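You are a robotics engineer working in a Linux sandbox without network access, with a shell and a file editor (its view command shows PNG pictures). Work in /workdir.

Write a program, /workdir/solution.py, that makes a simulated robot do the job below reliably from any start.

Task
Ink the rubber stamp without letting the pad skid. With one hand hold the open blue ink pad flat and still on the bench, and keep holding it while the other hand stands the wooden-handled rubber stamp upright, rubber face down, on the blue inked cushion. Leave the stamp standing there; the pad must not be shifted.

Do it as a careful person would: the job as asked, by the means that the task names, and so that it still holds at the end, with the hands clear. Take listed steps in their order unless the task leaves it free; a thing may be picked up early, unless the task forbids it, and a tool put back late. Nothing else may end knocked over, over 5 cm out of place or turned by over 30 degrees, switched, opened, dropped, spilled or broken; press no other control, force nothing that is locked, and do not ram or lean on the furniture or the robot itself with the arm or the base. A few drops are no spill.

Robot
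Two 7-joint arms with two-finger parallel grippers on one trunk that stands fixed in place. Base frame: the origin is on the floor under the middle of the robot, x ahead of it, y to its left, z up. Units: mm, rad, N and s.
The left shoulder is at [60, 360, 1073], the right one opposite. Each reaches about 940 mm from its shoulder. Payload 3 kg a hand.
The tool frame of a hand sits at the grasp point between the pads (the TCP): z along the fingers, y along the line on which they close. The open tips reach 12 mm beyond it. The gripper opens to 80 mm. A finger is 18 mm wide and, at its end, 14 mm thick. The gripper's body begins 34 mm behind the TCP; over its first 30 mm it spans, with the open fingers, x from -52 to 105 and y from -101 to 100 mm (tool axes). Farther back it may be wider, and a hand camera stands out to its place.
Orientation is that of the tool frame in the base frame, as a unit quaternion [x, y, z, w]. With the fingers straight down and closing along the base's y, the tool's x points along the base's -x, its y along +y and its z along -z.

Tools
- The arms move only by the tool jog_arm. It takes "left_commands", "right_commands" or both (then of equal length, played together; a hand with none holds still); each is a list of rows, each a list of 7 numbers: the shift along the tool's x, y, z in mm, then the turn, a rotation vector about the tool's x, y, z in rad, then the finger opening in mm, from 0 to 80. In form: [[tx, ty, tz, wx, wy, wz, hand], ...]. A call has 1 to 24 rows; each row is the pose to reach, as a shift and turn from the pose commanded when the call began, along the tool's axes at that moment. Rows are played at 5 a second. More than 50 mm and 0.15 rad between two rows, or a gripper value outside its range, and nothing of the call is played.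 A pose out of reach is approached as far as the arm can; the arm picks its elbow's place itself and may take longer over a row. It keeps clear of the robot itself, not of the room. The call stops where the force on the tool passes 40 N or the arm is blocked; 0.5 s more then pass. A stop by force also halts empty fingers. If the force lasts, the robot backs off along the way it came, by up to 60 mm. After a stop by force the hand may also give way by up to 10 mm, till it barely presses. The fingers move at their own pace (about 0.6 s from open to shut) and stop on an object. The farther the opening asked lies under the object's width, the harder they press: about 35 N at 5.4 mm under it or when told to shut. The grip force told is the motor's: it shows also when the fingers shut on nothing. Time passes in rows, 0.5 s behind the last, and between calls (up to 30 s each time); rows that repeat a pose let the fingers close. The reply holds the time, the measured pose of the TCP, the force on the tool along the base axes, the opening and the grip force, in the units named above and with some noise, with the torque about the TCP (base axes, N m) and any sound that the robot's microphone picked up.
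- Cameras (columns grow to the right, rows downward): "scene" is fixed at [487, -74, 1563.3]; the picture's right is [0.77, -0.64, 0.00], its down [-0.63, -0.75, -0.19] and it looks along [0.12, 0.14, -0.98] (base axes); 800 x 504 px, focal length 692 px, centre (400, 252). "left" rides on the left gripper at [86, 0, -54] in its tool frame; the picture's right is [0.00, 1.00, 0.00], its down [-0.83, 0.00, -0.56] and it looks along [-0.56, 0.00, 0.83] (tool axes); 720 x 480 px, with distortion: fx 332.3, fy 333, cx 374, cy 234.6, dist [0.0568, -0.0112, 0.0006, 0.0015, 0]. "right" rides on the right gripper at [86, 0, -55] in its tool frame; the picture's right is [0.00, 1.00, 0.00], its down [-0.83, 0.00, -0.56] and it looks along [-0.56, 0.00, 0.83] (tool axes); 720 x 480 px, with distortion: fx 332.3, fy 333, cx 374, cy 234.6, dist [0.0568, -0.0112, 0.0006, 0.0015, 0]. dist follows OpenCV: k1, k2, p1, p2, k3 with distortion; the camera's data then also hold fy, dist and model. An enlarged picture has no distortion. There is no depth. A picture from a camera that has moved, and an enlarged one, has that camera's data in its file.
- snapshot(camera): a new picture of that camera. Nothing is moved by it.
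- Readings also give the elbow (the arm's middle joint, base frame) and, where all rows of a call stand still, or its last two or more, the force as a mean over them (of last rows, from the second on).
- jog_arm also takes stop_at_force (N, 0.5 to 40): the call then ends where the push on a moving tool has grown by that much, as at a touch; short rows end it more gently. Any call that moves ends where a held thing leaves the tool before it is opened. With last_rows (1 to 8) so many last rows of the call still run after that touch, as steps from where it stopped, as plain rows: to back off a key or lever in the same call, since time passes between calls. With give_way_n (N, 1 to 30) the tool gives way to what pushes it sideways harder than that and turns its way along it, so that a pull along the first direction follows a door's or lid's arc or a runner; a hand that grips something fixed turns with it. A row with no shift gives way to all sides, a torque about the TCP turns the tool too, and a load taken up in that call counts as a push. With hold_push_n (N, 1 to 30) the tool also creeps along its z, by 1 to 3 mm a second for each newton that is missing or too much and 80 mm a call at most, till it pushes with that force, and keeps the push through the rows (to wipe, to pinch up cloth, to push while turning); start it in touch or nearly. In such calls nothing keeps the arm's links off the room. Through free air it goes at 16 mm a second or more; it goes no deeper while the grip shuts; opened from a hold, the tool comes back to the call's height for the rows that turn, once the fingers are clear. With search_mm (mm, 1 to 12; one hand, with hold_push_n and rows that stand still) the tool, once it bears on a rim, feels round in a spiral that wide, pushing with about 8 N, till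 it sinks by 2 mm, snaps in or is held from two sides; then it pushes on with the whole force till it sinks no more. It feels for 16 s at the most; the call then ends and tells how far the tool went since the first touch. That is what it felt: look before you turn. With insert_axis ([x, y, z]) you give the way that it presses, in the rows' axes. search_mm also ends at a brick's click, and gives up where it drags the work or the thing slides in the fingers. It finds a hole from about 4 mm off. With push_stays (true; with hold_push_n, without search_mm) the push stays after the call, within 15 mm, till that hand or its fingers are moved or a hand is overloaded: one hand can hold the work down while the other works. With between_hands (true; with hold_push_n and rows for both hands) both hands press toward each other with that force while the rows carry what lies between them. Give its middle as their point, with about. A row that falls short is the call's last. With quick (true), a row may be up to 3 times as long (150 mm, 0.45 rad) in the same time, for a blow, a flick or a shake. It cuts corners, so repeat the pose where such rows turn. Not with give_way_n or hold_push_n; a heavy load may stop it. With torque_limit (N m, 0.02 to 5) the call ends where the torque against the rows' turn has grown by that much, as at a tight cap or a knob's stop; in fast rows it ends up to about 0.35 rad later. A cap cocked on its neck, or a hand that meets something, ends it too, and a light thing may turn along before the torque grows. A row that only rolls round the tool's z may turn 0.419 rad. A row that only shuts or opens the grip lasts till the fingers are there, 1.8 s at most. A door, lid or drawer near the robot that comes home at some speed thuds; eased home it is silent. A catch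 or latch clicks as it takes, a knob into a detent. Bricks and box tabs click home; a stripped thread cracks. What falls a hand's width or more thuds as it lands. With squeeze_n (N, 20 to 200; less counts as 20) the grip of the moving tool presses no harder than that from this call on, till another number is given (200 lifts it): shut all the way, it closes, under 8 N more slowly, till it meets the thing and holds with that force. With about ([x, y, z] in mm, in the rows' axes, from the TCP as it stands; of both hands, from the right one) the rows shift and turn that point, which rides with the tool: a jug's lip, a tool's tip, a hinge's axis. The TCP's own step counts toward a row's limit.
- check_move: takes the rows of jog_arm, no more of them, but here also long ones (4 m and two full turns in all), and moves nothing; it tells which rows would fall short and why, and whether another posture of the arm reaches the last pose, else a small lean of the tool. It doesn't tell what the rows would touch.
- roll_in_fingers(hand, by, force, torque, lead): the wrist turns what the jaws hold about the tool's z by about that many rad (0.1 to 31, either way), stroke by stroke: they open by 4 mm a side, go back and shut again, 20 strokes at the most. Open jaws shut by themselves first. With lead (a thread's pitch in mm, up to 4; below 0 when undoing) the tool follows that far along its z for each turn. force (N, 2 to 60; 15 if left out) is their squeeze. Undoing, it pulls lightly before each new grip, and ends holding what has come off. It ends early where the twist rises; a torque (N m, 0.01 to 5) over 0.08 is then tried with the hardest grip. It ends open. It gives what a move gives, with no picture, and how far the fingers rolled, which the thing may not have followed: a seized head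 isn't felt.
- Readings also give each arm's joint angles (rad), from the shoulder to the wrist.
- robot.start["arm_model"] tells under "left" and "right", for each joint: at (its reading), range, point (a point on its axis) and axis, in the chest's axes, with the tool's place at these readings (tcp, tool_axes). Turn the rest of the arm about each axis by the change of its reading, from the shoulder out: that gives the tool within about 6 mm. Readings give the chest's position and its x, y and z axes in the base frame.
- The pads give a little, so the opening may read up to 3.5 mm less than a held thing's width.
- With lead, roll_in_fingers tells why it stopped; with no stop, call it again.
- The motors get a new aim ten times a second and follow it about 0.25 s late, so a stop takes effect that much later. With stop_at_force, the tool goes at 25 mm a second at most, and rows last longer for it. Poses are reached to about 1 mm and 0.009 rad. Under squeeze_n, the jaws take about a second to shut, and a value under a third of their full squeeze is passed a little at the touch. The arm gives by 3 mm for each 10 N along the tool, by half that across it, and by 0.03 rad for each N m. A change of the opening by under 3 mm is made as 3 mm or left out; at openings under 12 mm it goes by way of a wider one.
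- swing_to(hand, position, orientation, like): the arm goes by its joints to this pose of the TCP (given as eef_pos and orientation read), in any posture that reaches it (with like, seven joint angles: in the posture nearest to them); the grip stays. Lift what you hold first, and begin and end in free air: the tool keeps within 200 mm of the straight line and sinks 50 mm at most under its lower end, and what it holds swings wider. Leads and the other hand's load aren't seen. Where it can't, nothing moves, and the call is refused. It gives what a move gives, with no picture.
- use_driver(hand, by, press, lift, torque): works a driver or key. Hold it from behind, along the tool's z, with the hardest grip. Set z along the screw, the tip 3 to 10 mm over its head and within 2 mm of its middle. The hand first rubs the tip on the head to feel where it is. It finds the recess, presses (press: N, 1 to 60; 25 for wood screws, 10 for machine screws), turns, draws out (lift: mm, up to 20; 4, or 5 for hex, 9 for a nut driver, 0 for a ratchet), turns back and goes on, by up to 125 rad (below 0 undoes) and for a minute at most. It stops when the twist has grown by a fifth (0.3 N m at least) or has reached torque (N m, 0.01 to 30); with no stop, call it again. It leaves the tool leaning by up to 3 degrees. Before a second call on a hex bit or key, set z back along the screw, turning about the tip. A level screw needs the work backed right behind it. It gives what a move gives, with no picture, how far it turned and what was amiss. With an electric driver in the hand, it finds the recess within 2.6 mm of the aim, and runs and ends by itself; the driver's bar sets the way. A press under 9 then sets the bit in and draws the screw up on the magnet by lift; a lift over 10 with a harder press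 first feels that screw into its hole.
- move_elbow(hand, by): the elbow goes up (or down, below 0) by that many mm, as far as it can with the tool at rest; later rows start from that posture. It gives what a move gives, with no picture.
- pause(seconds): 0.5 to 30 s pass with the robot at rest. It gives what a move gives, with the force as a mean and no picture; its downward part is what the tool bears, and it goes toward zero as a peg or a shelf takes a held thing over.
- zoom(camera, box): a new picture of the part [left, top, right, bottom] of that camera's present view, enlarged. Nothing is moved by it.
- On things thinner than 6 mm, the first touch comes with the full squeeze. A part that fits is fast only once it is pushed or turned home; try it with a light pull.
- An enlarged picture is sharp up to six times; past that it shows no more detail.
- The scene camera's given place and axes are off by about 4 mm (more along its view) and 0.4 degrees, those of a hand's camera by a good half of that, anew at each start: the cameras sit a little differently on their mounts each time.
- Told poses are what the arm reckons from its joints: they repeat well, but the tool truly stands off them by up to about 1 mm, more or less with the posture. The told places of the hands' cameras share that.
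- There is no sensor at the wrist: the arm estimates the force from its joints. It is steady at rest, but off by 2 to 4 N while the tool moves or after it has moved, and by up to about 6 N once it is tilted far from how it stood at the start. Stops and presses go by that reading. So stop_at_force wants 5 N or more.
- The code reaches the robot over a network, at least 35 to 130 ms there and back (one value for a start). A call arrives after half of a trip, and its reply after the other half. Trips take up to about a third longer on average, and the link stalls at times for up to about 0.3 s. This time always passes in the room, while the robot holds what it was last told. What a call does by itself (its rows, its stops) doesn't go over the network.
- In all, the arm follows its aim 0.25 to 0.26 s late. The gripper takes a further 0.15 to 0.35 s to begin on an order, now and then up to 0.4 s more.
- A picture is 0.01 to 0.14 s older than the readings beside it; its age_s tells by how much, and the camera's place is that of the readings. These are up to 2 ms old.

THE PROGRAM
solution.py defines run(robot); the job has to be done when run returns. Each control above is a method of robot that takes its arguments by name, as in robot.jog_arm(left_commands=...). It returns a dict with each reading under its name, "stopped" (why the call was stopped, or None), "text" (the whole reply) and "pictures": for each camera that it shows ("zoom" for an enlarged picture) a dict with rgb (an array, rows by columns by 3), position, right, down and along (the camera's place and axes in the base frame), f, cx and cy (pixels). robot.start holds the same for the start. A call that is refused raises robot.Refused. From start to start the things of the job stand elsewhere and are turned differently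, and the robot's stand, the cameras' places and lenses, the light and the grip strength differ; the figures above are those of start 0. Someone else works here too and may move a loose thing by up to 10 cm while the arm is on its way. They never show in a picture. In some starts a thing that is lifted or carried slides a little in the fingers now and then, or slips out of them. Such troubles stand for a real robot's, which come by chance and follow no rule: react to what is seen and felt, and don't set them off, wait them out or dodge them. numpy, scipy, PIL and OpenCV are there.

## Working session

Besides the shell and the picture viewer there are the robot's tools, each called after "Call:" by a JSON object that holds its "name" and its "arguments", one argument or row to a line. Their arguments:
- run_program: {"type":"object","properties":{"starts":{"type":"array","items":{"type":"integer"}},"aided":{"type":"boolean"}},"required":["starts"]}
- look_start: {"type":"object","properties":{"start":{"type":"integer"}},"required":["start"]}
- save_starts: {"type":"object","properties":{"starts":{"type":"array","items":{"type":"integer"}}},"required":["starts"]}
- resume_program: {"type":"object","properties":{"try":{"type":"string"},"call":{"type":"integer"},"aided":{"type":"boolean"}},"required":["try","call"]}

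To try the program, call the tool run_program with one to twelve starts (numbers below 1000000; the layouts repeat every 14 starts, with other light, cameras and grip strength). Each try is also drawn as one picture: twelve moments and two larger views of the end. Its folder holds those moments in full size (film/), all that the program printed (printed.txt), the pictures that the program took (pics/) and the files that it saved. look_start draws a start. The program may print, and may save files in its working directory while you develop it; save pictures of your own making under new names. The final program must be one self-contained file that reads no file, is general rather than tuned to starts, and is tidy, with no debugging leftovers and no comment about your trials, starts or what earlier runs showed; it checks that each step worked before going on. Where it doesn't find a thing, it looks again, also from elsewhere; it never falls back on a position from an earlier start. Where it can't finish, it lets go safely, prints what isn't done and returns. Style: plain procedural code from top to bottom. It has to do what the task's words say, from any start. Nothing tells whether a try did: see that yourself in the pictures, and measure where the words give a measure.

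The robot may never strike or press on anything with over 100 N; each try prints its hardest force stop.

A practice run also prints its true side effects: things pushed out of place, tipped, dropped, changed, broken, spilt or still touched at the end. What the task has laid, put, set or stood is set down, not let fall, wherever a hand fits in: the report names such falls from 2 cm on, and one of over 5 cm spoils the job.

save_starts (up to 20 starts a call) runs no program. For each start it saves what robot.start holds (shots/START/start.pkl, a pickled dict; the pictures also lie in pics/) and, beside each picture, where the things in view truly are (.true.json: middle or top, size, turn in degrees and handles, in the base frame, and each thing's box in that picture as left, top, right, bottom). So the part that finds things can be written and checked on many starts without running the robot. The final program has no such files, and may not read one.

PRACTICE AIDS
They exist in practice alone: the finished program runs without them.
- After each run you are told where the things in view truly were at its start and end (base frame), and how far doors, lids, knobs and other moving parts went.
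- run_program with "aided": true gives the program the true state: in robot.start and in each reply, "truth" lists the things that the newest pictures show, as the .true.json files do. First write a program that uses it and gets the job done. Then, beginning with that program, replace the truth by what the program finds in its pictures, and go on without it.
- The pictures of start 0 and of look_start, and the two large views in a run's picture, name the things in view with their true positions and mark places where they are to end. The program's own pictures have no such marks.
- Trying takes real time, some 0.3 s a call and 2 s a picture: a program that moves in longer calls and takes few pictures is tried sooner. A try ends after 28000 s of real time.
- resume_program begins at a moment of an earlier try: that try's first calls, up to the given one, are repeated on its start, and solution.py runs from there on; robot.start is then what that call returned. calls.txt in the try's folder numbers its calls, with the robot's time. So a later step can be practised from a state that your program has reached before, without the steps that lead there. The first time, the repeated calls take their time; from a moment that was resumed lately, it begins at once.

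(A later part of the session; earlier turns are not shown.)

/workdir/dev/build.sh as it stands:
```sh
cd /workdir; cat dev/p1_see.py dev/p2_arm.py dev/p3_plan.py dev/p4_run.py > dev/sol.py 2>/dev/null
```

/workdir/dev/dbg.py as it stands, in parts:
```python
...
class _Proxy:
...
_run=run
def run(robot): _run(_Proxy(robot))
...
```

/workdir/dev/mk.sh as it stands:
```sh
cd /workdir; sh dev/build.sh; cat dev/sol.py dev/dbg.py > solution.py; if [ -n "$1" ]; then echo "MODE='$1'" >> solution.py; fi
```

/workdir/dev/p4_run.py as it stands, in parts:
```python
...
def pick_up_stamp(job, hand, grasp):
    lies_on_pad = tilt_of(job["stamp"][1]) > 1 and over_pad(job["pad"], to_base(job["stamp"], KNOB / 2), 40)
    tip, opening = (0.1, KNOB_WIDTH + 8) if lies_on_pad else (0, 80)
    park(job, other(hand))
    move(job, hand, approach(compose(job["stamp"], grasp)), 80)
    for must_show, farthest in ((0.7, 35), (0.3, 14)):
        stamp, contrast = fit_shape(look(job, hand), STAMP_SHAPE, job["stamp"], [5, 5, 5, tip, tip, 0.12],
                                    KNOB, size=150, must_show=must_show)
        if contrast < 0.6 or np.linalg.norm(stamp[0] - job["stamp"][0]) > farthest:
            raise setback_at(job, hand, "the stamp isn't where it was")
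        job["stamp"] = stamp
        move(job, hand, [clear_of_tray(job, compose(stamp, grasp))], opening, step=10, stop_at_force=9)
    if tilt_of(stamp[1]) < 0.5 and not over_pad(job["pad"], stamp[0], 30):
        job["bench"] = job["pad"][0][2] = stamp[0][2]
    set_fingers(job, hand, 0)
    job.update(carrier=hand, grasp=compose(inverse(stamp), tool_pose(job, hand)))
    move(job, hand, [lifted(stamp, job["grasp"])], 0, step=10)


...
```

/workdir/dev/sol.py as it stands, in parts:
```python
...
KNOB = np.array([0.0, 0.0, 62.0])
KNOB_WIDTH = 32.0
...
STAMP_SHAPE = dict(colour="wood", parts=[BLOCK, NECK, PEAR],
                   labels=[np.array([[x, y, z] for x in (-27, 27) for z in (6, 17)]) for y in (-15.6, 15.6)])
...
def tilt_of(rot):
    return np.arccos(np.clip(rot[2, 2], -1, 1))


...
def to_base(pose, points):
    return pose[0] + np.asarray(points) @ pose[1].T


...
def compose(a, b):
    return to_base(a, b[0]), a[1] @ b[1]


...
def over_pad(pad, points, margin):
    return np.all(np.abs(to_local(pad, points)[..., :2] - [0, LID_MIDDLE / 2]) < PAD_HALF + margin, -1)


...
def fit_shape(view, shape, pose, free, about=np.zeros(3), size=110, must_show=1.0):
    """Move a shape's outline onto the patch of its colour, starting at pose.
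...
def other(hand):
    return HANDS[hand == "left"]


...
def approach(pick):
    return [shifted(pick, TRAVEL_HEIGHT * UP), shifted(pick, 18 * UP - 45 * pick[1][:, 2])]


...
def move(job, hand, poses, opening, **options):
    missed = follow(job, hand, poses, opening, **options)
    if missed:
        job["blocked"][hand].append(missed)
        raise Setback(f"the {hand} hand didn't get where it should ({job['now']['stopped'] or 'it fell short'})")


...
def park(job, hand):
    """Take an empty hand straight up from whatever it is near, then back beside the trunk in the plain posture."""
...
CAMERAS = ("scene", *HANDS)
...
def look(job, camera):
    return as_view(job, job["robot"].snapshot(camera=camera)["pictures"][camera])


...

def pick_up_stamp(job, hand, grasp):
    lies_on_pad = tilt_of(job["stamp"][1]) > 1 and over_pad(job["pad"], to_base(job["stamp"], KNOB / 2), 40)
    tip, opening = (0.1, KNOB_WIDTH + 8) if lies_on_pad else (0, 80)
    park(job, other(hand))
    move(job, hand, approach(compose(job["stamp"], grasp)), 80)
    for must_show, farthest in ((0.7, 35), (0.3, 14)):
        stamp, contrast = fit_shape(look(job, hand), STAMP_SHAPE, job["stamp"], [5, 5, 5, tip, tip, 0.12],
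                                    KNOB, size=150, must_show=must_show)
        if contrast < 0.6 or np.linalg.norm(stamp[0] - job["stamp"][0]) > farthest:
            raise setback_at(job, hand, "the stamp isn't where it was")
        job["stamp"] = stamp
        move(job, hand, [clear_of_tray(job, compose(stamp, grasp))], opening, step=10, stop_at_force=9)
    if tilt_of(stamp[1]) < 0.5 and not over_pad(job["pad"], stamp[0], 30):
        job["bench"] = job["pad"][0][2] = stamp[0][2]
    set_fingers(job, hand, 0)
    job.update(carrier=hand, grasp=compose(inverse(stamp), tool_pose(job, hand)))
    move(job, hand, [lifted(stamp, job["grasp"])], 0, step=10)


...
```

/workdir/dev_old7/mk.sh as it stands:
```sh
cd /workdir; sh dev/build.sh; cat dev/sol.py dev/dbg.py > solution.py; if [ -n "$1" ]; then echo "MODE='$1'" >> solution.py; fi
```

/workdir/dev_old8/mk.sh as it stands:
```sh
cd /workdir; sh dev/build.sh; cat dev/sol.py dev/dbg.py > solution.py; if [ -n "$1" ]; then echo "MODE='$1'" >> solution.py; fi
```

View /workdir/pics/a.png

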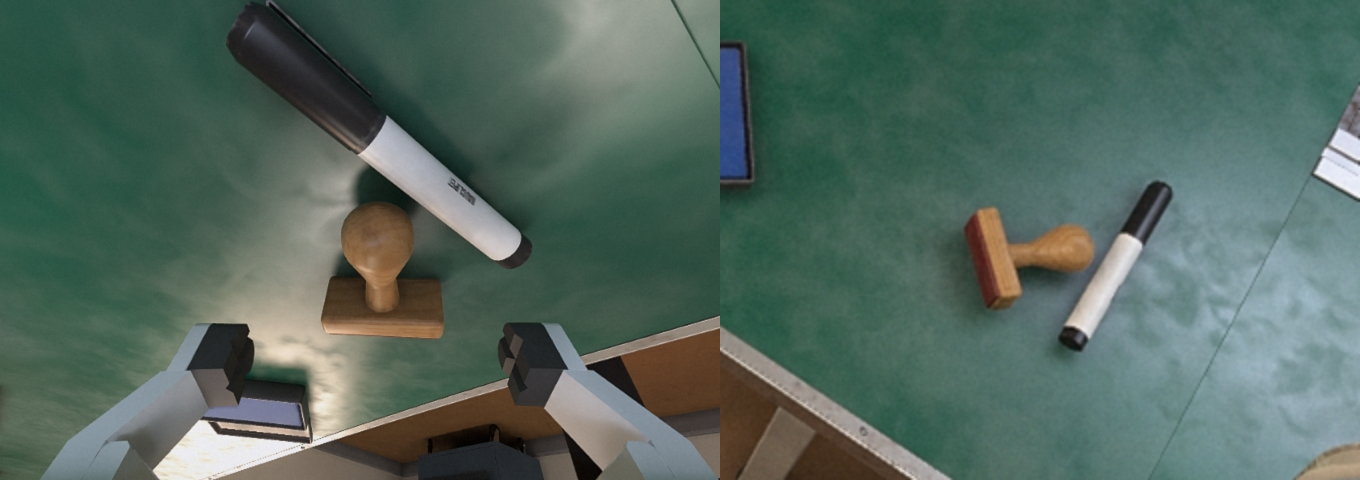

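```bash
cd /workdir; cat dev/dbg.py; cp -r dev dev_old9; python3 - <<'E'
p='dev/p4_run.py'; s=open(p).read()
old='''    lies_on_pad = tilt_of(job["stamp"][1]) > 1 and over_pad(job["pad"], to_base(job["stamp"], KNOB / 2), 40)
    tip, opening = (0.1, KNOB_WIDTH + 8) if lies_on_pad else (0, 80)
'''
new='''    """Take the stamp by its knob. Round a lying one the fingers open only a little, to miss what is beside it."""
    lies = tilt_of(job["stamp"][1]) > 1
    opening = KNOB_WIDTH + 8 if lies else 80
    tip = 0.1 if lies and over_pad(job["pad"], to_base(job["stamp"], KNOB / 2), 40) else 0
'''
assert old in s
open(p,'w').write(s.replace(old,new))
E
sh dev/mk.sh; sed -n 20,26p runs/047_start153/calls.txt; head -3 runs/047_start153/calls.txt
```

```text
# ---- development wrappers
_T={}
import builtins as _b
def print(*a):
    with open('log.txt','a') as f: _b.print(*a,file=f)
    s=str(a[0])
    if not s.startswith(('[','    fit','STATE','PLAN')): _b.print(*a)
np.set_printoptions(suppress=True)
def _truth():
    t=_T.get('truth') or []
    st=[a for a in t if a['name']=='rubber stamp']; top=[a for a in t if a['name']=='ink pad' and 'top' in a]
    return (st[0] if st else None),(top[0] if top else None)
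class _Proxy:
    def __init__(s,r): s.r=r; s.start=r.start; s.Refused=r.Refused; s.n=0; _T['truth']=r.start.get('truth')
    def __getattr__(s,name):
        f=getattr(s.r,name)
        def g(**kw):
            r=f(**kw); s.n+=1
            if r.get('truth') and r.get('pictures'): _T['truth']=r['truth']
            if name=='check_move': print(f'[{s.n}] check:',r['text'][:300])
            elif name in('jog_arm','pause','swing_to','move_elbow'):
                hs=[h for h in HANDS if h+'_commands' in kw or kw.get('hand')==h] or HANDS
                o={k:v for k,v in kw.items() if 'commands' not in k and k not in('insert_axis','position','orientation','like')}
                for h in hs: print(f"[{s.n}] {r['time']:.1f} {h[0]} n{len(kw.get(h+'_commands',[]))} {r[h+'_eef_pos']} F{r[h+'_wrist_force']} w{r[h+'_gripper_width']} g{r[h+'_grip_force']} q{np.round(r[h+'_joint angles'],1).tolist()}".replace(', ',' '),o or '',(r['stopped'] or '')[:75], ('| other %s F%s press %s'%(r[other(h)+'_eef_pos'],r[other(h)+'_wrist_force'],r.get(other(h)+'_still pressing with')) if r.get(other(h)+'_still pressing with') else ''), {k:v for k,v in r.items() if 'sound' in k or 'heard' in k} or '')
            return r
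        return g
_look=look
def look(job,camera):
    v=_look(job,camera); v['name']=camera; v['truth']=_T.get('truth'); return v
_fit=fit_shape
def fit_shape(view,shape,pose,free,*a,**k):
    p,c=_fit(view,shape,pose,free,*a,**k); colour=shape['colour']
    if k.get('size',0)>=150:
        if view.get('truth'): _T['truth']=view['truth']
        st,top=_truth(); e=''
        if colour=='wood':
            if st: e='err %s yaw %.0f true tilt %s'%((to_base(p,[0,0,39])-st['centre']).round(1),(np.degrees(yaw_of(p[1]))-st['yaw']+90)%180-90,st['tilt'])
        else:
            e='sight %.2f '%cushion_in_sight(view,pose)
            if top: e+='err %s yaw %.1f'%((p[0]+14*UP-top['top']).round(1),(np.degrees(yaw_of(p[1]))-top['yaw']+90)%180-90)
        _T['n']=_T.get('n',0)+1
        print('    fit%02d'%_T['n'],view.get('name',''),colour,p[0].round(1),'yaw %.0f tilt %.1f c %.2f'%(np.degrees(yaw_of(p[1])),np.degrees(tilt_of(p[1])),c),'moved',(p[0]-pose[0]).round(1),e)
        im=view['rgb'].copy()
        for part in shape['parts']: cv2.polylines(im,[cv2.convexHull(np.int32(project(view,to_base(p,part))*16))],True,(255,0,255),1,cv2.LINE_AA,4)
        cv2.imwrite('fit%02d.jpg'%_T['n'],im[...,::-1])
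    return p,c
_choose=choose_plan
def choose_plan(job):
    P=_choose(job); A=lambda h,R:np.degrees(tool_angles(h,R)).round()
    print('STATE pad',job['pad'][0].round(),round(np.degrees(yaw_of(job['pad'][1]))),'stamp',job['stamp'][0].round(),'tilt',round(np.degrees(tilt_of(job['stamp'][1]))),'carrier',job['carrier'])
    if P is None: print('PLAN none'); return P
    if 'hold' not in P:
        S=P['stamper']; print('PLAN restand',S,'cost %.0f'%P['cost'],'pick',A(S,job['stamp'][1]@P['grasp'][1]),'set',A(S,P['goal'][1]@P['grasp'][1]),'at',P['goal'][0].round()); return P
    S,H=P['stamper'],P['holder']
    print('PLAN',S,'cost %.0f'%P['cost'],'pick',A(S,job['stamp'][1]@P['grasp'][1]),'set',A(S,job['pad'][1]@P['goal'][1]@P['grasp'][1]),'hold',A(H,job['pad'][1]@P['hold'][1]),P['hold'][0].round(),'goal',P['goal'][0],'aside',P['aside'].round(),'bench %.1f'%job['bench'])
    return P
_run=run
def run(robot): _run(_Proxy(robot))
MODE=None
_ink=ink_stamp
def ink_stamp(job,plan):
    if MODE in('drop','lay') and not _T.get('dropped'):
        _T['dropped']=1; h=plan['stamper']
        rng=np.random.default_rng(int(abs(job['pad'][0][0]*1000))%10000)
        pick_up_stamp(job,h,plan['grasp'])
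        down = compose(compose(job["pad"], plan["goal"]), plan["grasp"]); wait=shifted(down,plan['aside']+16*UP)
        for _ in range(200):
            P,R=between(h,tool_pose(job,h),wait,[rng.uniform(.2,1)]); st=compose((P[0],R[0]),inverse(job['grasp']))
            R0=R[0]
            if MODE=='lay': R0=turn('z',rng.uniform(-1.2,1.2))@R0; st=compose((P[0],R0),inverse(job['grasp']))
            a=rng.choice([0,np.pi])+rng.uniform(-.3,.3); ax=st[1]@[np.cos(a),np.sin(a),0]
            R2=Rotation.from_rotvec(ax*(0.6 if MODE=='drop' else 0.95)).as_matrix()@R0
            P2=P[0]-(25*UP if MODE=='lay' else 0)
            if judge(job,h,P2[None],R2[None],80)[0][0]<60 and abs(R2[2,1])<0.6: break
        move(job,h,[(P[0],R0),(P[0],R2),(P2,R2)],0,step=24)
        job['carrier']=None; set_fingers(job,h,80)
        raise Setback('test drop')
    return _ink(job,plan)
_low=lower_to_touch
def lower_to_touch(job,hand,level,**k):
    if MODE=='over' and hand==job['carrier'] and not _T.get('dropped'):
        _T['dropped']=1; job['carrier']=None; set_fingers(job,hand,RELEASE_OPENING); raise Setback('test drop')
    return _low(job,hand,level,**k)

_cp=check_pad
_rv=read_view
def read_view(picture,balls):
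    v=_rv(picture,balls); v['raw']=(picture,balls); return v
def check_pad(job,hand,*a,**k):
    import pickle,sys
    if _T.get('dump',DUMP):
        out=[]
        for cam in (hand,other(hand),'scene'):
            v=look(job,cam); p,b=v['raw']; p=dict(p); p['rgb']=cv2.imencode('.png',p['rgb'],[cv2.IMWRITE_PNG_COMPRESSION,1])[1]; out.append((cam,p,b))
        _T['k']=_T.get('k',0)+1
        pickle.dump(dict(views=out,pad=job['pad'],truth=_truth(),caller=sys._getframe(1).f_code.co_name),open('chk%02d.pkl'%_T['k'],'wb'))
    return _cp(job,hand,*a,**k)
DUMP=False
_mc=map_clutter
def map_clutter(job,views):
    tree=_mc(job,views); d=tree.data
    im=np.zeros((1500,900,3),np.uint8)
    for x,y,z in d[np.argsort(d[:,2])]: cv2.rectangle(im,(int(x-305),int(745-y)),(int(x-296),int(754-y)),tuple(int(c) for c in cv2.applyColorMap(np.uint8([[min(255,z-job['bench'])]]),cv2.COLORMAP_JET)[0,0]),-1)
    im[cv2.resize(np.uint8(abs(job['inside'])<6).T[::-1],(900,1500))>0]=255
    cv2.polylines(im,[np.int32([(p[0]-300,750-p[1]) for p in to_base(job['pad'],[[-55,-36,0],[55,-36,0],[55,108,0],[-55,108,0]])])],True,(0,255,0),3)
    cv2.circle(im,(int(job['stamp'][0][0]-300),int(750-job['stamp'][0][1])),18,(0,150,255) if not job['carrier'] else (255,0,255),-1)
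    _T['m']=_T.get('m',0)+1; cv2.imwrite('map%02d.png'%_T['m'],cv2.resize(im,(300,500),interpolation=cv2.INTER_AREA))
    return tree
20 60.9 s snapshot
21 61.0 s snapshot
22 83.7 s check_move
23 85.0 s jog_arm
24 87.6 s jog_arm
25 91.8 s jog_arm
26 91.9 s snapshot
1 30.1 s check_move
2 32.5 s jog_arm
3 36.9 s jog_arm
```

Call:
{"name": "resume_program", "arguments": {
  "try": "047_start153",
  "call": 25,
  "aided": true
}}

```text
start 153: the program crashed; ended at 92 s after 0 calls; force stops 0; side effects: stamp tipped; picture: runs/048_start153/film.png
truly, at the start (base frame, mm): ink pad middle [714.0, -38.0, 728.0], turned 34.0 degrees; rubber stamp middle [725.0, 104.0, 759.0], turned 11.0 degrees; ink pad top [735.0, -68.0, 734.0], turned 34.0 degrees; jug base middle [728.0, -522.0, 960.0], turned 78.0 degrees; based vacuum jug middle [733.0, -498.0, 841.0], turned 78.0 degrees; jug lid middle [729.0, -519.0, 729.0], turned to 0.0 degrees (shut 0.0, open 70.0); marker pen middle [850.0, -260.0, 729.0], turned 0.0 degrees; socket wrench middle [738.0, -688.0, 756.0], turned -136.0 degrees
truly, at the end (base frame, mm): ink pad middle [760.0, 46.0, 728.0], turned 36.0 degrees; rubber stamp middle [822.0, -223.0, 736.0], turned 44.0 degrees; ink pad top [781.0, 17.0, 734.0], turned 36.0 degrees; jug base middle [728.0, -522.0, 960.0], turned 78.0 degrees; based vacuum jug middle [733.0, -498.0, 841.0], turned 78.0 degrees; jug lid middle [729.0, -519.0, 729.0], turned to 0.0 degrees (shut 0.0, open 70.0)
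truly, parts that move: jug lid turns from 0 (shut) to 70 (open) degrees: 0 at the start, 0 to 0 on the way, 0 at the end
Traceback (most recent call last):
  File "solution.py", line 1144, in run
    def run(robot): _run(_Proxy(robot))
                    ~~~~^^^^^^^^^^^^^^^
  File "solution.py", line 1059, in run
    found = survey(job, [as_view(job, robot.start["pictures"][camera]) for camera in CAMERAS])
                                      ~~~~~~~~~~~~~~~~~~~~~~~^^^^^^^^
KeyError: 'scene'
```

```bash
cd /workdir; python3 - <<'E'
p='dev/dbg.py'; s=open(p).read()
s=s.replace("def run(robot): _run(_Proxy(robot))","""def run(robot):
    r=_Proxy(robot)
    if 'scene' not in r.start.get('pictures',{}): r.start=dict(r.start,pictures={c:robot.snapshot(camera=c)['pictures'][c] for c in CAMERAS})
    _run(r)""")
open(p,'w').write(s)
E
sh dev/mk.sh
```

```text
(no output)
```

Call:
{"name": "resume_program", "arguments": {
  "try": "047_start153",
  "call": 25,
  "aided": true
}}

```text
start 153: the program ran to its end; ended at 708 s after 182 calls; force stops 0; side effects: none; picture: runs/049_start153/film.png
truly, at the start (base frame, mm): ink pad middle [714.0, -38.0, 728.0], turned 34.0 degrees; rubber stamp middle [725.0, 104.0, 759.0], turned 11.0 degrees; ink pad top [735.0, -68.0, 734.0], turned 34.0 degrees; jug base middle [728.0, -522.0, 960.0], turned 78.0 degrees; based vacuum jug middle [733.0, -498.0, 841.0], turned 78.0 degrees; jug lid middle [729.0, -519.0, 729.0], turned to 0.0 degrees (shut 0.0, open 70.0); marker pen middle [850.0, -260.0, 729.0], turned 0.0 degrees; socket wrench middle [738.0, -688.0, 756.0], turned -136.0 degrees
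truly, at the end (base frame, mm): ink pad middle [761.0, 47.0, 728.0], turned 35.0 degrees; rubber stamp middle [781.0, 19.0, 773.0], turned -147.0 degrees; ink pad top [782.0, 17.0, 734.0], turned 35.0 degrees; jug base middle [728.0, -522.0, 960.0], turned 78.0 degrees; based vacuum jug middle [733.0, -498.0, 841.0], turned 78.0 degrees; jug lid middle [729.0, -519.0, 729.0], turned to 0.0 degrees (shut 0.0, open 70.0)
truly, parts that move: jug lid turns from 0 (shut) to 70 (open) degrees: 0 at the start, 0 to 0 on the way, 0 at the end
Setback: the right hand didn't get where it should (stopped in row 6 (right hand): the force on the tool changed by as much as was asked; the commanded pose now lies on the row's line, as far along as the tool got)
Setback: there is no way for both hands to work at the pad, as things lie
Setback: there is no way for both hands to work at the pad, as things lie
Setback: there is no way for both hands to work at the pad, as things lie
Setback: there is no way for both hands to work at the pad, as things lie
Setback: there is no way for both hands to work at the pad, as things lie
Setback: there is no way for both hands to work at the pad, as things lie
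Setback: the stamp isn't between the fingers
Setback: the stamp isn't between the fingers
Done: the stamp stands on the cushion.
```

```bash
cd /workdir; grep -v "blue" runs/049_start153/log.txt | grep -v " n7 .*10[45][0-9]\." | cut -c1-230 | head -120
```

```text
[8] check: every row is in reach
STATE pad [784.  15. 711.] 35 stamp [ 794. -193.  727.] tilt 90 carrier None
PLAN restand right cost 290 pick [132.  10.  -5.] set [12. 10. -5.] at [ 900. -120.  727.]
[10] 140.6 r n24 [836.3 -243.0 789.3] F[-0.3 0.0 0.9] w79.8 g0.1 q[-0.2 1.3 0.6 0.8 -0.5 1.2 -2.1]    
    fit12 right wood [ 795.2 -194.6  733. ] yaw 43 tilt 90.0 c 0.94 moved [ 0.9 -1.9  5.7] err [-0.3 -0.1 -3. ] yaw -1 true tilt 89
[12] 143.8 r n6 [834.3 -236.9 746.7] F[1.2 1.0 -0.8] w39.9 g0.0 q[-0.2 1.4 0.6 0.8 -0.5 1.1 -2.0] {'stop_at_force': 9} stopped in row 6 (right hand): the force on the tool changed by as much as   
Setback: the right hand didn't get where it should (stopped in row 6 (right hand): the force on the tool changed by as much as was asked; the commanded pose now lies on the row's line, as far along as the tool got)
[13] 145.6 r n6 [835.1 -237.5 872.7] F[1.1 -0.4 0.2] w39.9 g0.0 q[-0.2 1.2 0.7 0.9 -0.4 1.2 -2.0]    
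[14] 150.7 r n22 [430.9 -451.1 1051.1] F[0.7 -0.4 0.5] w79.8 g0.1 q[-0.8 -0.6 0.5 2.6 0.3 1.1 -0.5]    
[15] 152.4 r n0 [429.8 -450.4 1049.7] F[0.8 0.4 0.4] w79.8 g0.0 q[-0.2 -0.5 0.0 2.6 0.0 1.0 -0.2] {'hand': 'right'}   
STATE pad [786.  15. 711.] 35 stamp [ 799. -197.  727.] tilt 90 carrier None
PLAN none
Setback: there is no way for both hands to work at the pad, as things lie
STATE pad [786.  15. 711.] 35 stamp [ 799. -198.  727.] tilt 90 carrier None
PLAN none
Setback: there is no way for both hands to work at the pad, as things lie
STATE pad [786.  15. 711.] 35 stamp [ 800. -197.  727.] tilt 90 carrier None
PLAN none
Setback: there is no way for both hands to work at the pad, as things lie
STATE pad [786.  15. 711.] 35 stamp [ 799. -198.  727.] tilt 90 carrier None
PLAN none
Setback: there is no way for both hands to work at the pad, as things lie
STATE pad [787.  16. 711.] 35 stamp [ 794. -193.  727.] tilt 90 carrier None
PLAN none
Setback: there is no way for both hands to work at the pad, as things lie
STATE pad [786.  15. 711.] 35 stamp [ 800. -198.  727.] tilt 90 carrier None
PLAN none
Setback: there is no way for both hands to work at the pad, as things lie
[77] check: every row is in reach
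STATE pad [786.  15. 711.] 35 stamp [ 800. -197.  727.] tilt 90 carrier None
PLAN restand right cost 415 pick [128.  10.  -5.] set [ 8. 10. -5.] at [ 900. -120.  727.]
[79] 462.4 r n23 [837.9 -248.6 788.8] F[0.5 0.2 0.4] w79.8 g0.0 q[-0.1 1.3 0.5 0.8 -0.3 1.1 -2.1]    
    fit69 right wood [ 795.5 -195.2  733.3] yaw 43 tilt 90.0 c 0.94 moved [-4.2  1.8  6. ] err [ 0.2 -0.7 -2.7] yaw -1 true tilt 89
[81] 465.5 r n6 [834.9 -238.1 736.1] F[-0.1 -0.1 0.4] w39.9 g0.0 q[-0.1 1.4 0.4 0.7 -0.3 1.1 -2.1] {'stop_at_force': 9}   
    fit70 right wood [ 805.  -202.   734.4] yaw 42 tilt 90.0 c 0.87 moved [ 9.5 -6.7  1.1] err [ 9.  -8.  -1.6] yaw -2 true tilt 89
[83] 467.1 r n2 [843.8 -245.7 738.6] F[-0.8 2.1 0.9] w39.9 g0.0 q[-0.0 1.5 0.4 0.5 -0.3 1.2 -2.1] {'stop_at_force': 9}   
[84] 468.7 r n3 [843.8 -245.6 738.5] F[-0.4 2.2 0.9] w29.7 g26.2 q[-0.0 1.5 0.4 0.5 -0.3 1.2 -2.1]    
[85] 470.3 r n5 [844.2 -245.5 784.4] F[0.1 0.6 -0.2] w29.7 g26.6 q[-0.1 1.3 0.5 0.7 -0.3 1.2 -2.1]    
[86] 475.3 r n22 [842.3 -130.0 784.6] F[1.2 0.4 -1.2] w29.4 g25.8 q[0.3 1.2 -0.0 0.9 -0.1 0.9 0.2]    
[87] 476.1 r n1 [841.8 -130.0 777.5] F[0.1 0.6 0.1] w29.4 g26.1 q[0.3 1.2 -0.0 0.9 -0.1 0.9 0.3]    
    fit71 right wood [ 899.8 -116.8  768.4] yaw -78 tilt 82.5 c 0.98 moved [ 0.5  3.1 -5. ] err [-10.9  -2.3   0.5] yaw -4 true tilt 88
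[89] 477.6 r n2 [840.9 -131.4 775.6] F[0.5 1.1 -0.6] w29.4 g26.3 q[0.4 1.2 -0.1 1.1 -0.1 0.6 0.4]    
    fit72 right wood [ 899.2 -119.3  774.7] yaw -79 tilt 89.9 c 0.97 moved [-0.9  1.3  0.4] err [-12.1  -1.7  -1.2] yaw -3 true tilt 96
[91] 480.8 r n14 [841.5 -131.2 737.3] F[-0.7 0.2 0.5] w29.4 g26.3 q[0.4 1.3 -0.1 1.0 -0.1 0.6 0.4] {'stop_at_force': 5} stopped in row 11 (right hand): the force on the tool changed by as much as  
[92] 482.2 r n14 [842.2 -131.1 737.0] F[-0.6 0.2 0.4] w29.4 g26.3 q[0.4 1.3 -0.1 1.0 -0.1 0.6 0.4] {'stop_at_force': 5} stopped in row 4 (right hand): the force on the tool changed by as much as   
[93] 483.9 r n3 [842.2 -131.0 737.0] F[-0.5 0.4 0.1] w56.4 g0.0 q[0.4 1.3 -0.1 1.0 -0.1 0.6 0.4]    
[94] 485.7 r n6 [841.9 -131.2 861.3] F[-0.2 1.0 0.0] w56.4 g0.1 q[0.4 1.0 -0.1 1.2 -0.1 0.7 0.3]    
[95] 489.5 r n16 [429.4 -448.7 1050.4] F[0.6 0.6 -0.4] w80.1 g0.1 q[0.0 -0.5 -0.2 2.6 -0.1 1.0 -0.1]    
[103] check: right hand would fall short: row 10 (row 10: the arm is stretched; short by 22.0 mm and 3.56 rad; another posture of the arm reaches the last pose)
[104] check: right hand would fall short: row 10 (row 10: the arm is stretched; short by 22.0 mm and 3.56 rad; another posture of the arm reaches the last pose)
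[105] check: right hand would fall short: row 6, 10, 11 (row 6: the arm is stretched; short by 79.0 mm and 2.967 rad; another posture of the arm reaches the last pose)
[106] check: right hand would fall short: row 6, 10, 11 (row 6: the arm is stretched; short by 79.0 mm and 2.967 rad; another posture of the arm reaches the last pose)
[107] check: right hand would fall short: row 10 (row 10: the arm is stretched; short by 22.0 mm and 3.56 rad; another posture of the arm reaches the last pose)
[108] check: right hand would fall short: row 10, 11 (row 10: joint 7 at its end (1 is at the shoulder); short by 31.0 mm and 0.698 rad; another posture of the arm reaches the last pose)
[109] check: right hand would fall short: row 6, 10, 11 (row 6: the arm is stretched; short by 77.0 mm and 2.88 rad; another posture of the arm reaches the last pose)
[110] check: right hand would fall short: row 6, 10, 11 (row 6: the arm is stretched; short by 79.0 mm and 2.967 rad; another posture of the arm reaches the last pose)
[111] check: right hand would fall short: row 10, 11 (row 10: joint 7 at its end (1 is at the shoulder); short by 29.0 mm and 0.698 rad; another posture of the arm reaches the last pose)
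[112] check: right hand would fall short: row 6, 7, 8, 9, 10, 11, 12, 13, 14, 15 (row 6: joint 7 at its end (1 is at the shoulder); short by 7.0 mm and 0.192 rad; another posture of the arm reaches the last pose)
[113] check: right hand would fall short: row 6, 7, 8, 9, 10, 11, 12, 13, 14, 15 (row 6: joint 7 at its end (1 is at the shoulder); short by 4.0 mm and 0.105 rad; another posture of the arm reaches the last pose)
[114] check: every row is in reach
STATE pad [786.  15. 711.] 35 stamp [ 913. -115.  727.] tilt 90 carrier None
PLAN restand right cost 112 pick [13. 22.  0.] set [-90. -68.   0.] at [ 720. -120.  711.]
[116] 550.4 r n14 [838.6 -133.3 786.4] F[0.0 0.7 -0.5] w80.1 g0.0 q[0.2 1.1 0.0 1.3 -0.1 0.4 0.2]    
    fit81 right wood [ 912.1 -115.5  732.8] yaw -77 tilt 90.0 c 0.94 moved [-0.7 -0.2  5.5] err [-0.8 -0.5 -3.2] yaw -1 true tilt 89
[118] 553.4 r n6 [854.9 -129.5 736.4] F[-0.3 1.5 0.5] w39.9 g0.1 q[0.2 1.3 0.1 1.0 -0.1 0.5 0.1] {'stop_at_force': 9}   
    fit82 right wood [ 901.5 -120.6  730.6] yaw -82 tilt 90.0 c 0.87 moved [-10.6  -5.1  -2.2] err [-12.2  -1.9  -5.4] yaw -6 true tilt 89
[120] 555.0 r n3 [844.6 -128.6 733.3] F[2.8 0.1 2.0] w39.9 g0.0 q[0.3 1.2 -0.0 1.1 -0.1 0.4 0.3] {'stop_at_force': 9}   
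[121] 556.6 r n3 [843.9 -128.1 733.3] F[0.5 1.8 2.0] w29.4 g25.6 q[0.3 1.2 -0.0 1.1 -0.1 0.4 0.3]    
[122] 558.2 r n5 [843.8 -128.6 778.4] F[1.4 0.9 -1.2] w29.1 g26.2 q[0.3 1.1 -0.0 1.2 -0.1 0.4 0.3]    
[123] 562.4 r n18 [720.6 -122.1 777.9] F[-0.3 0.0 -1.4] w29.1 g25.8 q[0.8 1.1 -0.6 1.3 0.2 1.0 2.0]    
[124] 565.5 r n16 [721.1 -123.8 795.9] F[-1.1 2.0 -0.1] w0.0 g19.9 q[0.1 0.8 0.1 1.6 1.0 0.8 1.0]  stopped in row 12 (right hand): the held thing left the tool; the commanded  
Setback: the stamp isn't between the fingers
[125] 567.5 r n6 [720.7 -123.5 921.5] F[-0.4 1.6 0.8] w0.0 g20.1 q[0.2 0.6 0.1 1.7 0.9 0.9 1.2]    
[126] 572.1 r n20 [430.3 -449.6 1048.2] F[1.0 1.5 -0.5] w79.5 g0.1 q[-0.0 -0.5 -0.2 2.6 -0.1 1.0 -0.1]    
[130] check: every row is in reach
STATE pad [786.  15. 711.] 35 stamp [ 729. -157.  711.] tilt 0 carrier None
PLAN right cost 46 pick [50. 30.  0.] set [80. 30.  0.] hold [-55.  24.   0.] [33. 91. 18.] goal [ 0.  0. 14.] aside [  -0. -120.    0.] bench 711.3
[131] 606.4 r n15 [713.6 -176.9 827.2] F[0.7 1.4 0.4] w79.5 g0.0 q[0.1 0.7 0.2 1.9 0.8 0.2 -1.4]    
    fit86 right wood [ 724.2 -151.9  715.2] yaw 4 tilt 0.0 c 0.96 moved [-5.   5.   3.9] err [ 1.2  3.1 -4.8] yaw -1 true tilt 0
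[133] 609.6 r n6 [722.6 -152.6 775.6] F[0.2 0.7 0.6] w79.5 g0.0 q[0.1 0.8 0.3 1.8 0.8 0.1 -1.4] {'stop_at_force': 9}   
    fit87 right wood [ 723.2 -153.4  716.2] yaw 5 tilt 0.0 c 0.79 moved [-1.  -1.5  1. ] err [ 0.2  1.6 -3.8] yaw -0 true tilt 0
[135] 610.8 r n1 [722.6 -154.6 776.8] F[1.2 1.2 -0.2] w79.5 g0.1 q[0.1 0.8 0.3 1.8 0.8 0.1 -1.4] {'stop_at_force': 9}   
[136] 612.6 r n3 [722.5 -154.5 776.7] F[0.7 0.9 -0.3] w30.0 g26.2 q[0.1 0.8 0.3 1.8 0.8 0.1 -1.4]    
[137] 614.0 r n4 [722.9 -154.7 809.7] F[1.5 1.5 -0.2] w30.0 g26.4 q[0.1 0.7 0.2 1.9 0.8 0.2 -1.3]    
[138] 615.5 r n5 [785.4 -106.7 810.1] F[-0.7 0.8 2.9] w0.0 g19.3 q[0.1 1.0 0.2 1.4 0.5 0.7 -1.5]  stopped in row 5 (right hand): the held thing left the tool; the commanded   
Setback: the stamp isn't between the fingers
[139] 617.4 r n6 [785.6 -107.4 934.4] F[-0.1 1.3 0.0] w0.0 g19.8 q[0.1 0.8 0.2 1.4 0.4 0.8 -1.4]    
[140] 621.4 r n17 [429.8 -449.2 1049.8] F[1.5 1.3 -0.1] w80.1 g0.2 q[-0.2 -0.5 -0.1 2.6 -0.0 1.0 -0.2]    
[144] check: every row is in reach
STATE pad [784.  14. 716.] 35 stamp [ 778. -108.  716.] tilt 0 carrier None
PLAN right cost 42 pick [66. 30.  0.] set [65. 30.  0.] hold [-100.   24.    0.] [36. 89. 18.] goal [ 0.  0. 14.] aside [  -0. -120.    0.] bench 716.2
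[145] 655.9 r n17 [769.1 -129.7 833.5] F[1.3 1.8 0.5] w80.1 g0.1 q[0.0 0.8 0.3 1.6 0.5 0.4 -1.3]    
    fit91 right wood [ 784.2 -103.3  715.6] yaw 37 tilt 0.0 c 0.96 moved [ 5.8  4.4 -0.6] err [ 0.2  0.7 -4.4] yaw 1 true tilt 0
[147] 659.5 r n7 [783.1 -105.1 775.5] F[0.4 0.9 0.5] w80.1 g0.1 q[0.1 1.0 0.3 1.4 0.4 0.4 -1.3] {'stop_at_force': 9}   
    fit92 right wood [ 783.7 -103.3  715.6] yaw 39 tilt 0.0 c 0.80 moved [-0.4  0.  -0. ] err [-0.3  0.7 -4.4] yaw 3 true tilt 0
[149] 660.6 r n1 [783.9 -104.6 776.1] F[0.2 1.6 1.5] w80.1 g0.2 q[0.1 1.0 0.3 1.4 0.4 0.5 -1.4] {'stop_at_force': 9}   
[150] 662.8 r n3 [783.9 -104.7 776.1] F[0.2 2.1 1.4] w29.7 g25.9 q[0.1 1.0 0.3 1.4 0.4 0.5 -1.4]    
[151] 664.2 r n4 [783.6 -104.6 809.4] F[0.0 0.9 -0.4] w29.7 g26.1 q[0.1 0.9 0.3 1.5 0.4 0.5 -1.3]    
[152] 665.1 r n1 [783.3 -107.4 808.9] F[0.1 0.7 -0.9] w29.7 g26.1 q[0.1 0.9 0.3 1.5 0.4 0.4 -1.3]    
[153] 669.6 l n19 [761.6 108.3 858.0] F[1.6 0.5 1.0] w80.1 g0.1 q[0.2 0.9 0.1 1.4 0.4 0.9 -1.7]    
[155] 671.3 l n3 [759.9 108.6 779.2] F[1.7 -0.5 0.7] w80.1 g0.0 q[0.2 1.0 0.2 1.3 0.4 0.8 -1.8]    
[158] 674.0 l n3 [759.6 108.5 779.3] F[1.0 -0.4 1.2] w0.0 g19.9 q[0.2 1.0 0.2 1.3 0.4 0.8 -1.8]    
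[161] 675.9 l n3 [761.0 114.2 754.7] F[-0.5 -0.7 -0.2] w0.0 g20.9 q[0.2 1.1 0.1 1.3 0.4 0.8 -1.8]    
[162] 678.2 l n14 [760.6 113.7 739.0] F[1.2 -1.0 0.6] w0.0 g20.2 q[0.2 1.1 0.1 1.3 0.4 0.8 -1.8] {'stop_at_force': 5} stopped in row 9 (left hand): the force on the tool changed by as much as w  
[163] 679.5 l n14 [760.8 113.7 739.0] F[1.8 -1.5 0.5] w0.0 g20.4 q[0.2 1.1 0.1 1.3 0.4 0.8 -1.8] {'stop_at_force': 5} stopped in row 4 (left hand): the force on the tool changed by as much as w  
[164] 681.8 l n8 [761.8 113.5 738.7] F[2.2 -0.9 7.8] w0.0 g20.2 q[0.2 1.1 0.1 1.3 0.4 0.8 -1.8] {'hold_push_n': 8, 'push_stays': True}   
    fit97 right wood [ 782.9 -104.3  748.5] yaw 35 tilt 1.2 c 0.85 moved [-0.3  0.9  0.4] err [ 0.1  0.9 -4.5] yaw 2 true tilt 0
[167] 686.0 r n10 [784.9 22.3 808.2] F[-0.2 1.7 1.0] w29.7 g26.5 q[0.3 1.1 0.2 1.2 0.3 0.5 -1.0]   | other [761.8, 113.6, 738.7] F[1.9, -0.5, 8.1] press 8 
    fit99 right wood [784.7  25.2 747.7] yaw 34 tilt 1.7 c 0.84 moved [ 0.1  0.5 -0.4] err [-0.4  0.1 -4.3] yaw 2 true tilt 0
[170] 688.5 r n2 [781.4 17.7 810.0] F[0.7 0.8 -0.5] w29.7 g25.5 q[0.3 1.1 0.2 1.3 0.4 0.5 -1.0]   | other [761.8, 113.6, 738.7] F[2.0, -0.7, 8.1] press 8 
[171] 691.3 r n14 [782.0 17.3 789.8] F[-0.2 1.1 0.8] w29.7 g25.8 q[0.3 1.1 0.2 1.2 0.4 0.5 -1.1] {'stop_at_force': 5} stopped in row 11 (right hand): the force on the tool changed by as much as | other [761.8, 113.6, 738.7] F[2.1,
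[172] 692.9 r n3 [782.0 17.3 790.0] F[0.0 1.0 0.5] w55.8 g0.0 q[0.3 1.1 0.2 1.2 0.4 0.5 -1.1]   | other [761.8, 113.6, 738.7] F[2.0, -0.6, 7.9] press 8 
[173] 696.1 r n13 [774.4 -125.0 896.5] F[0.5 1.3 0.3] w55.8 g0.1 q[0.0 0.7 0.3 1.6 0.4 0.5 -1.2]   | other [761.8, 113.6, 738.7] F[2.1, -0.4, 8.0] press 8 
[174] 700.3 r n14 [431.3 -450.6 1050.8] F[-0.3 -0.3 0.8] w79.8 g0.1 q[-0.2 -0.5 -0.1 2.6 -0.0 1.0 -0.2]   | other [761.6, 113.7, 738.7] F[1.0, -0.2, 8.0] press 8 
[175] 702.1 l n6 [761.9 113.8 859.6] F[-0.1 -0.7 -1.9] w0.0 g20.4 q[0.2 0.9 0.1 1.4 0.4 0.9 -1.7]    
[176] 707.3 l n19 [429.9 450.8 1049.2] F[1.9 -0.3 1.4] w80.1 g0.1 q[-0.0 -0.5 -0.2 2.6 -0.1 1.0 -0.2]    
    fit102 scene wood [786.7  18.  732.4] yaw 32 tilt 0.0 c 0.92 moved [1.6 2.9 0. ] err [ 5.7 -1.  -1.6] yaw -1 true tilt 0
Done: the stamp stands on the cushion.
```

View /workdir/runs/049_start153/film.png

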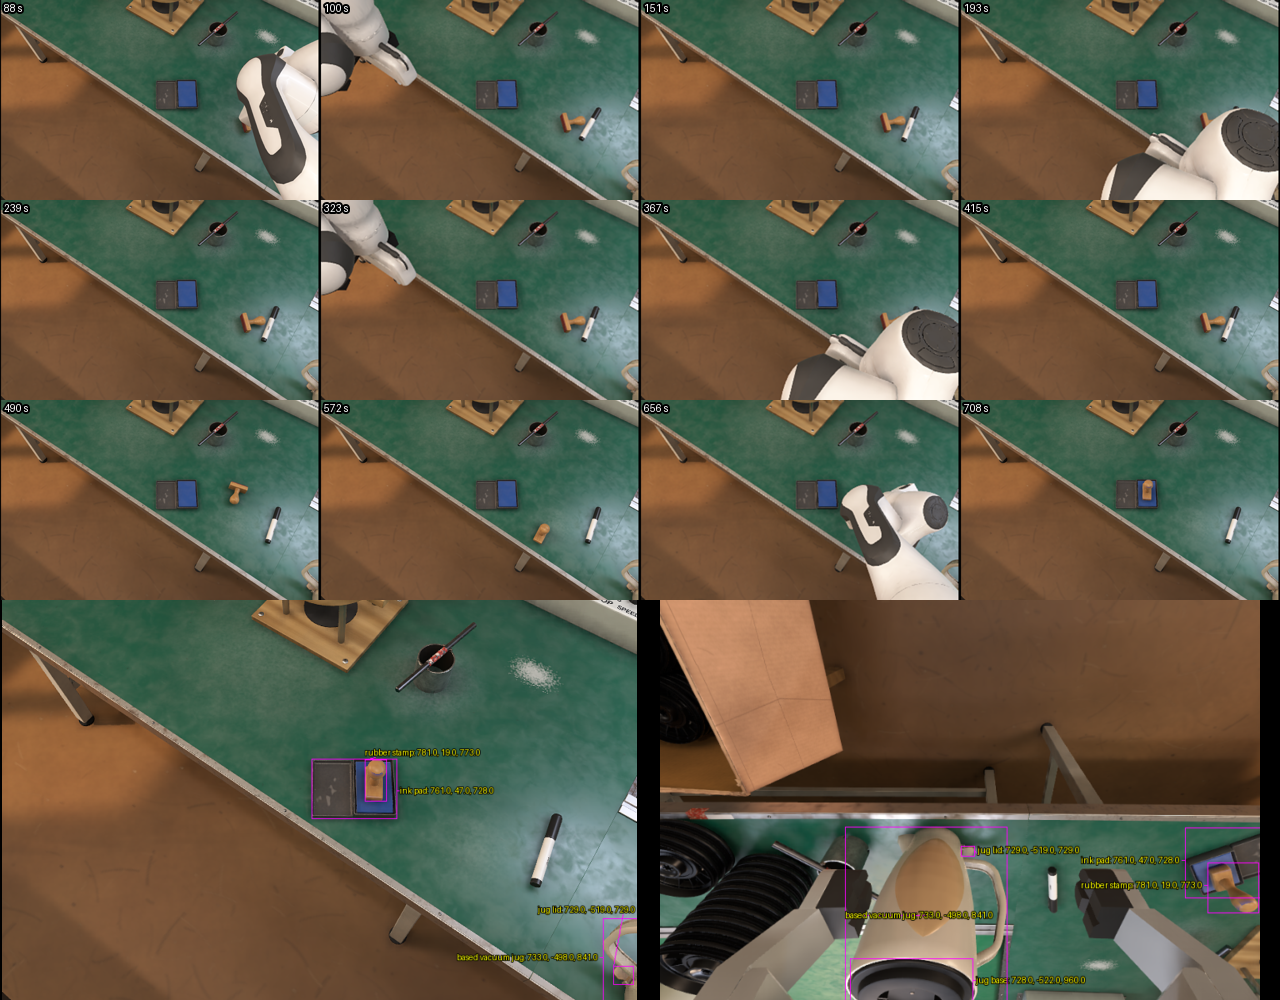

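```bash
cd /workdir; python3 -c "
from PIL import Image
import numpy as np
r='runs/049_start153/'
I=[np.array(Image.open(r+f'fit{n}.jpg').convert('RGB')) for n in (69,70,81,82)]
Image.fromarray(np.vstack([np.hstack(I[:2]),np.hstack(I[2:])])).save('pics/a.png')"; grep -h -B1 "wood.*tilt \(8\|9\|10\)[0-9]" runs/04[0-7]*/log.txt | grep -A1 "stop_at_force': 9" | grep fit | cut -c1-170 | head -40
```

```text
    fit19 right wood [712.8 -86.9 751.9] yaw 75 tilt 94.8 c 0.87 moved [ 9.9 -5.3  5.4] err [15.3 -5.2  5.6] yaw -0 true tilt 101
    fit27 right wood [703.9 -81.8 744.2] yaw 73 tilt 88.0 c 0.89 moved [ 4.  -1.4 -6.9] err [ 6.2 -1.   2.6] yaw -2 true tilt 101
    fit44 left wood [653.1 147.6 736. ] yaw -10 tilt 90.0 c 0.93 moved [ 0.1  0.6 -1.7] err [-0.8  1.2  0. ] yaw -0 true tilt 89
    fit27 right wood [761.6  22.5 737.6] yaw 51 tilt 90.0 c 0.94 moved [0.8 0.8 0.5] err [ 1.8 -1.2  1.6] yaw -0 true tilt 89
    fit39 right wood [742.8  99.4 734.8] yaw 9 tilt 90.0 c 0.88 moved [ 0.5  1.8 -0.9] err [-0.1 -0.1 -1.2] yaw 0 true tilt 89
    fit49 left wood [654.   53.  734.9] yaw -149 tilt 90.0 c 0.90 moved [ 1.  -1.9 -1.8] err [-0.2 -2.7 -1.1] yaw -1 true tilt 89
    fit59 left wood [715.  119.3 735.2] yaw -52 tilt 90.0 c 0.93 moved [ 1.4  1.4 -1.6] err [ 1.1  0.5 -0.8] yaw 1 true tilt 89
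    fit13 right wood [ 796.  -158.3  744.6] yaw -163 tilt 90.0 c 0.93 moved [ 0.5 -1.  -1.5] err [1.5 1.  8.6] yaw 0 true tilt 89
    fit14 left wood [740.9 171.7 736.1] yaw -44 tilt 90.0 c 0.93 moved [ 0.6  0.3 -0.2] err [-2.4  3.8  0.1] yaw -0 true tilt 89
    fit24 left wood [723.  143.6 737.2] yaw 117 tilt 90.0 c 0.96 moved [ 1.3  0.9 -0.9] err [2.7 2.4 1.2] yaw -1 true tilt 89
```

View /workdir/pics/a.png

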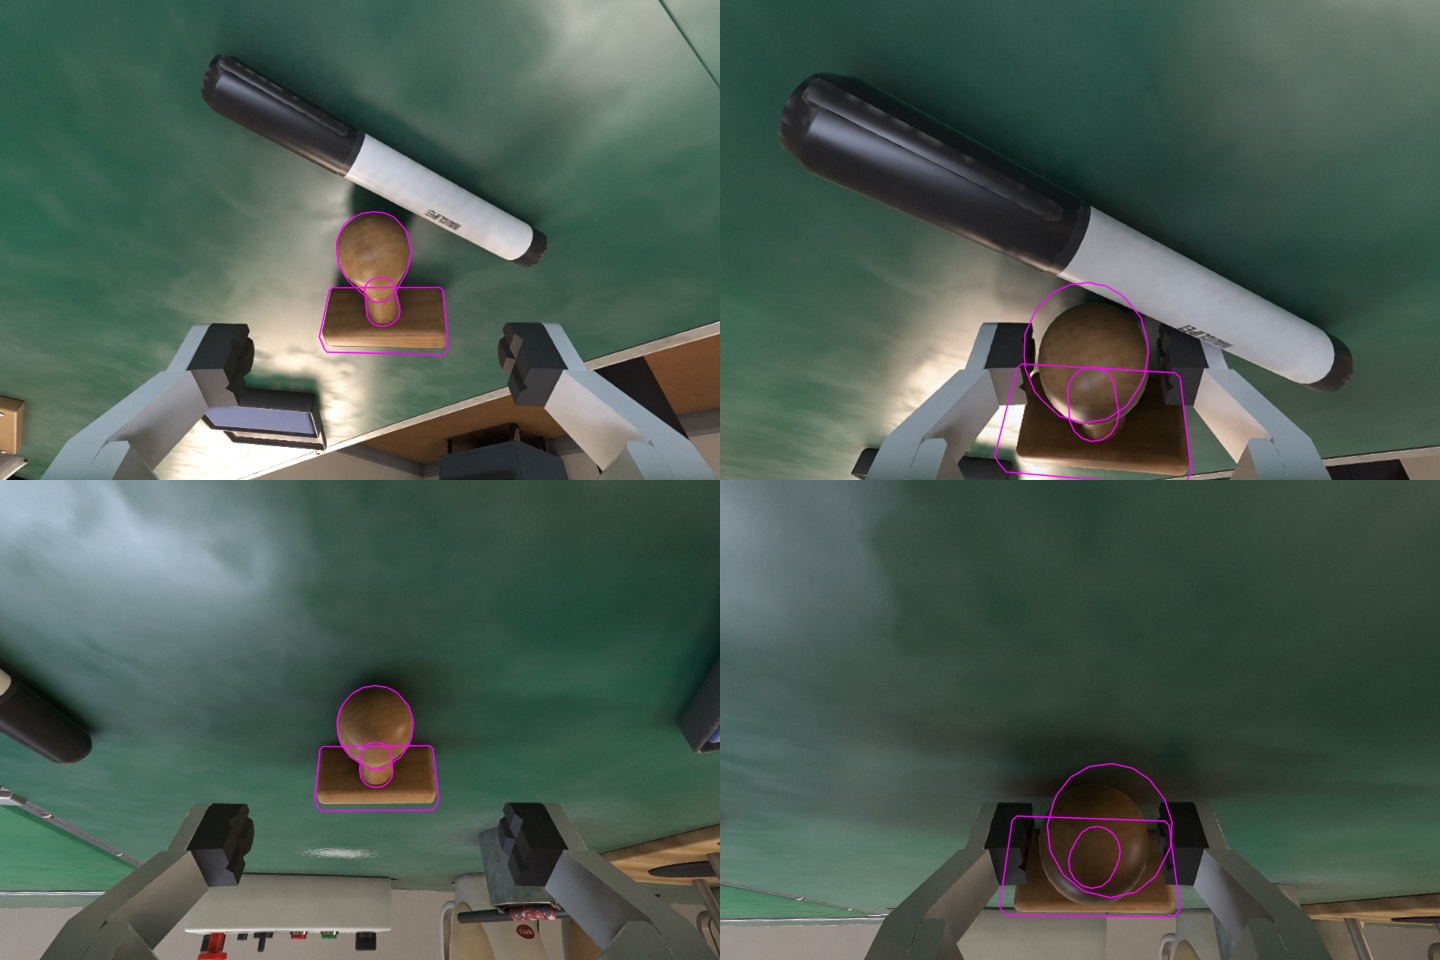

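```bash
cd /workdir; python3 - <<'E'
p='dev/p4_run.py'; s=open(p).read()
old=s[s.index('def pick_up_stamp'):s.index('        if contrast < 0.6 or np.linalg.norm(stamp[0] - job["stamp"][0]) > farthest:')]
new='''def pick_up_stamp(job, hand, grasp):
    """Take the stamp by its knob, looking at it from above and again between the fingers.

    Round a lying stamp the fingers open only a little, to miss what is beside it. They then hide so much of it
    that the second look only bears the first one out.
    """
    lies = tilt_of(job["stamp"][1]) > 1
    tip = 0.1 if lies and over_pad(job["pad"], to_base(job["stamp"], KNOB / 2), 40) else 0
    free, opening = [5, 5, 5, tip, tip, 0.12], KNOB_WIDTH + 8 if lies else 80
    park(job, other(hand))
    move(job, hand, approach(compose(job["stamp"], grasp)), 80)
    for steps, must_show, farthest in ((free, 0.7, 35), (np.zeros(6) if lies else free, 0.3, 14)):
        stamp, contrast = fit_shape(look(job, hand), STAMP_SHAPE, job["stamp"], steps, KNOB, 150, must_show)
'''
open(p,'w').write(s.replace(old,new))
p='dev/p4_run.py'; s=open(p).read()
s=s.replace('''steps, KNOB, 150, must_show)''','''steps,
                                    KNOB, size=150, must_show=must_show)''')
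open(p,'w').write(s)
E
sh dev/mk.sh lay; grep -n -A24 "^def pick_up_stamp" dev/sol.py
```

```text
927:def pick_up_stamp(job, hand, grasp):
928-    """Take the stamp by its knob, looking at it from above and again between the fingers.
929-
930-    Round a lying stamp the fingers open only a little, to miss what is beside it. They then hide so much of it
931-    that the second look only bears the first one out.
932-    """
933-    lies = tilt_of(job["stamp"][1]) > 1
934-    tip = 0.1 if lies and over_pad(job["pad"], to_base(job["stamp"], KNOB / 2), 40) else 0
935-    free, opening = [5, 5, 5, tip, tip, 0.12], KNOB_WIDTH + 8 if lies else 80
936-    park(job, other(hand))
937-    move(job, hand, approach(compose(job["stamp"], grasp)), 80)
938-    for steps, must_show, farthest in ((free, 0.7, 35), (np.zeros(6) if lies else free, 0.3, 14)):
939-        stamp, contrast = fit_shape(look(job, hand), STAMP_SHAPE, job["stamp"], steps,
940-                                    KNOB, size=150, must_show=must_show)
941-        if contrast < 0.6 or np.linalg.norm(stamp[0] - job["stamp"][0]) > farthest:
942-            raise setback_at(job, hand, "the stamp isn't where it was")
943-        job["stamp"] = stamp
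944-        move(job, hand, [clear_of_tray(job, compose(stamp, grasp))], opening, step=10, stop_at_force=9)
945-    if tilt_of(stamp[1]) < 0.5 and not over_pad(job["pad"], stamp[0], 30):
946-        job["bench"] = job["pad"][0][2] = stamp[0][2]
947-    set_fingers(job, hand, 0)
948-    job.update(carrier=hand, grasp=compose(inverse(stamp), tool_pose(job, hand)))
949-    move(job, hand, [lifted(stamp, job["grasp"])], 0, step=10)
950-
951-
```

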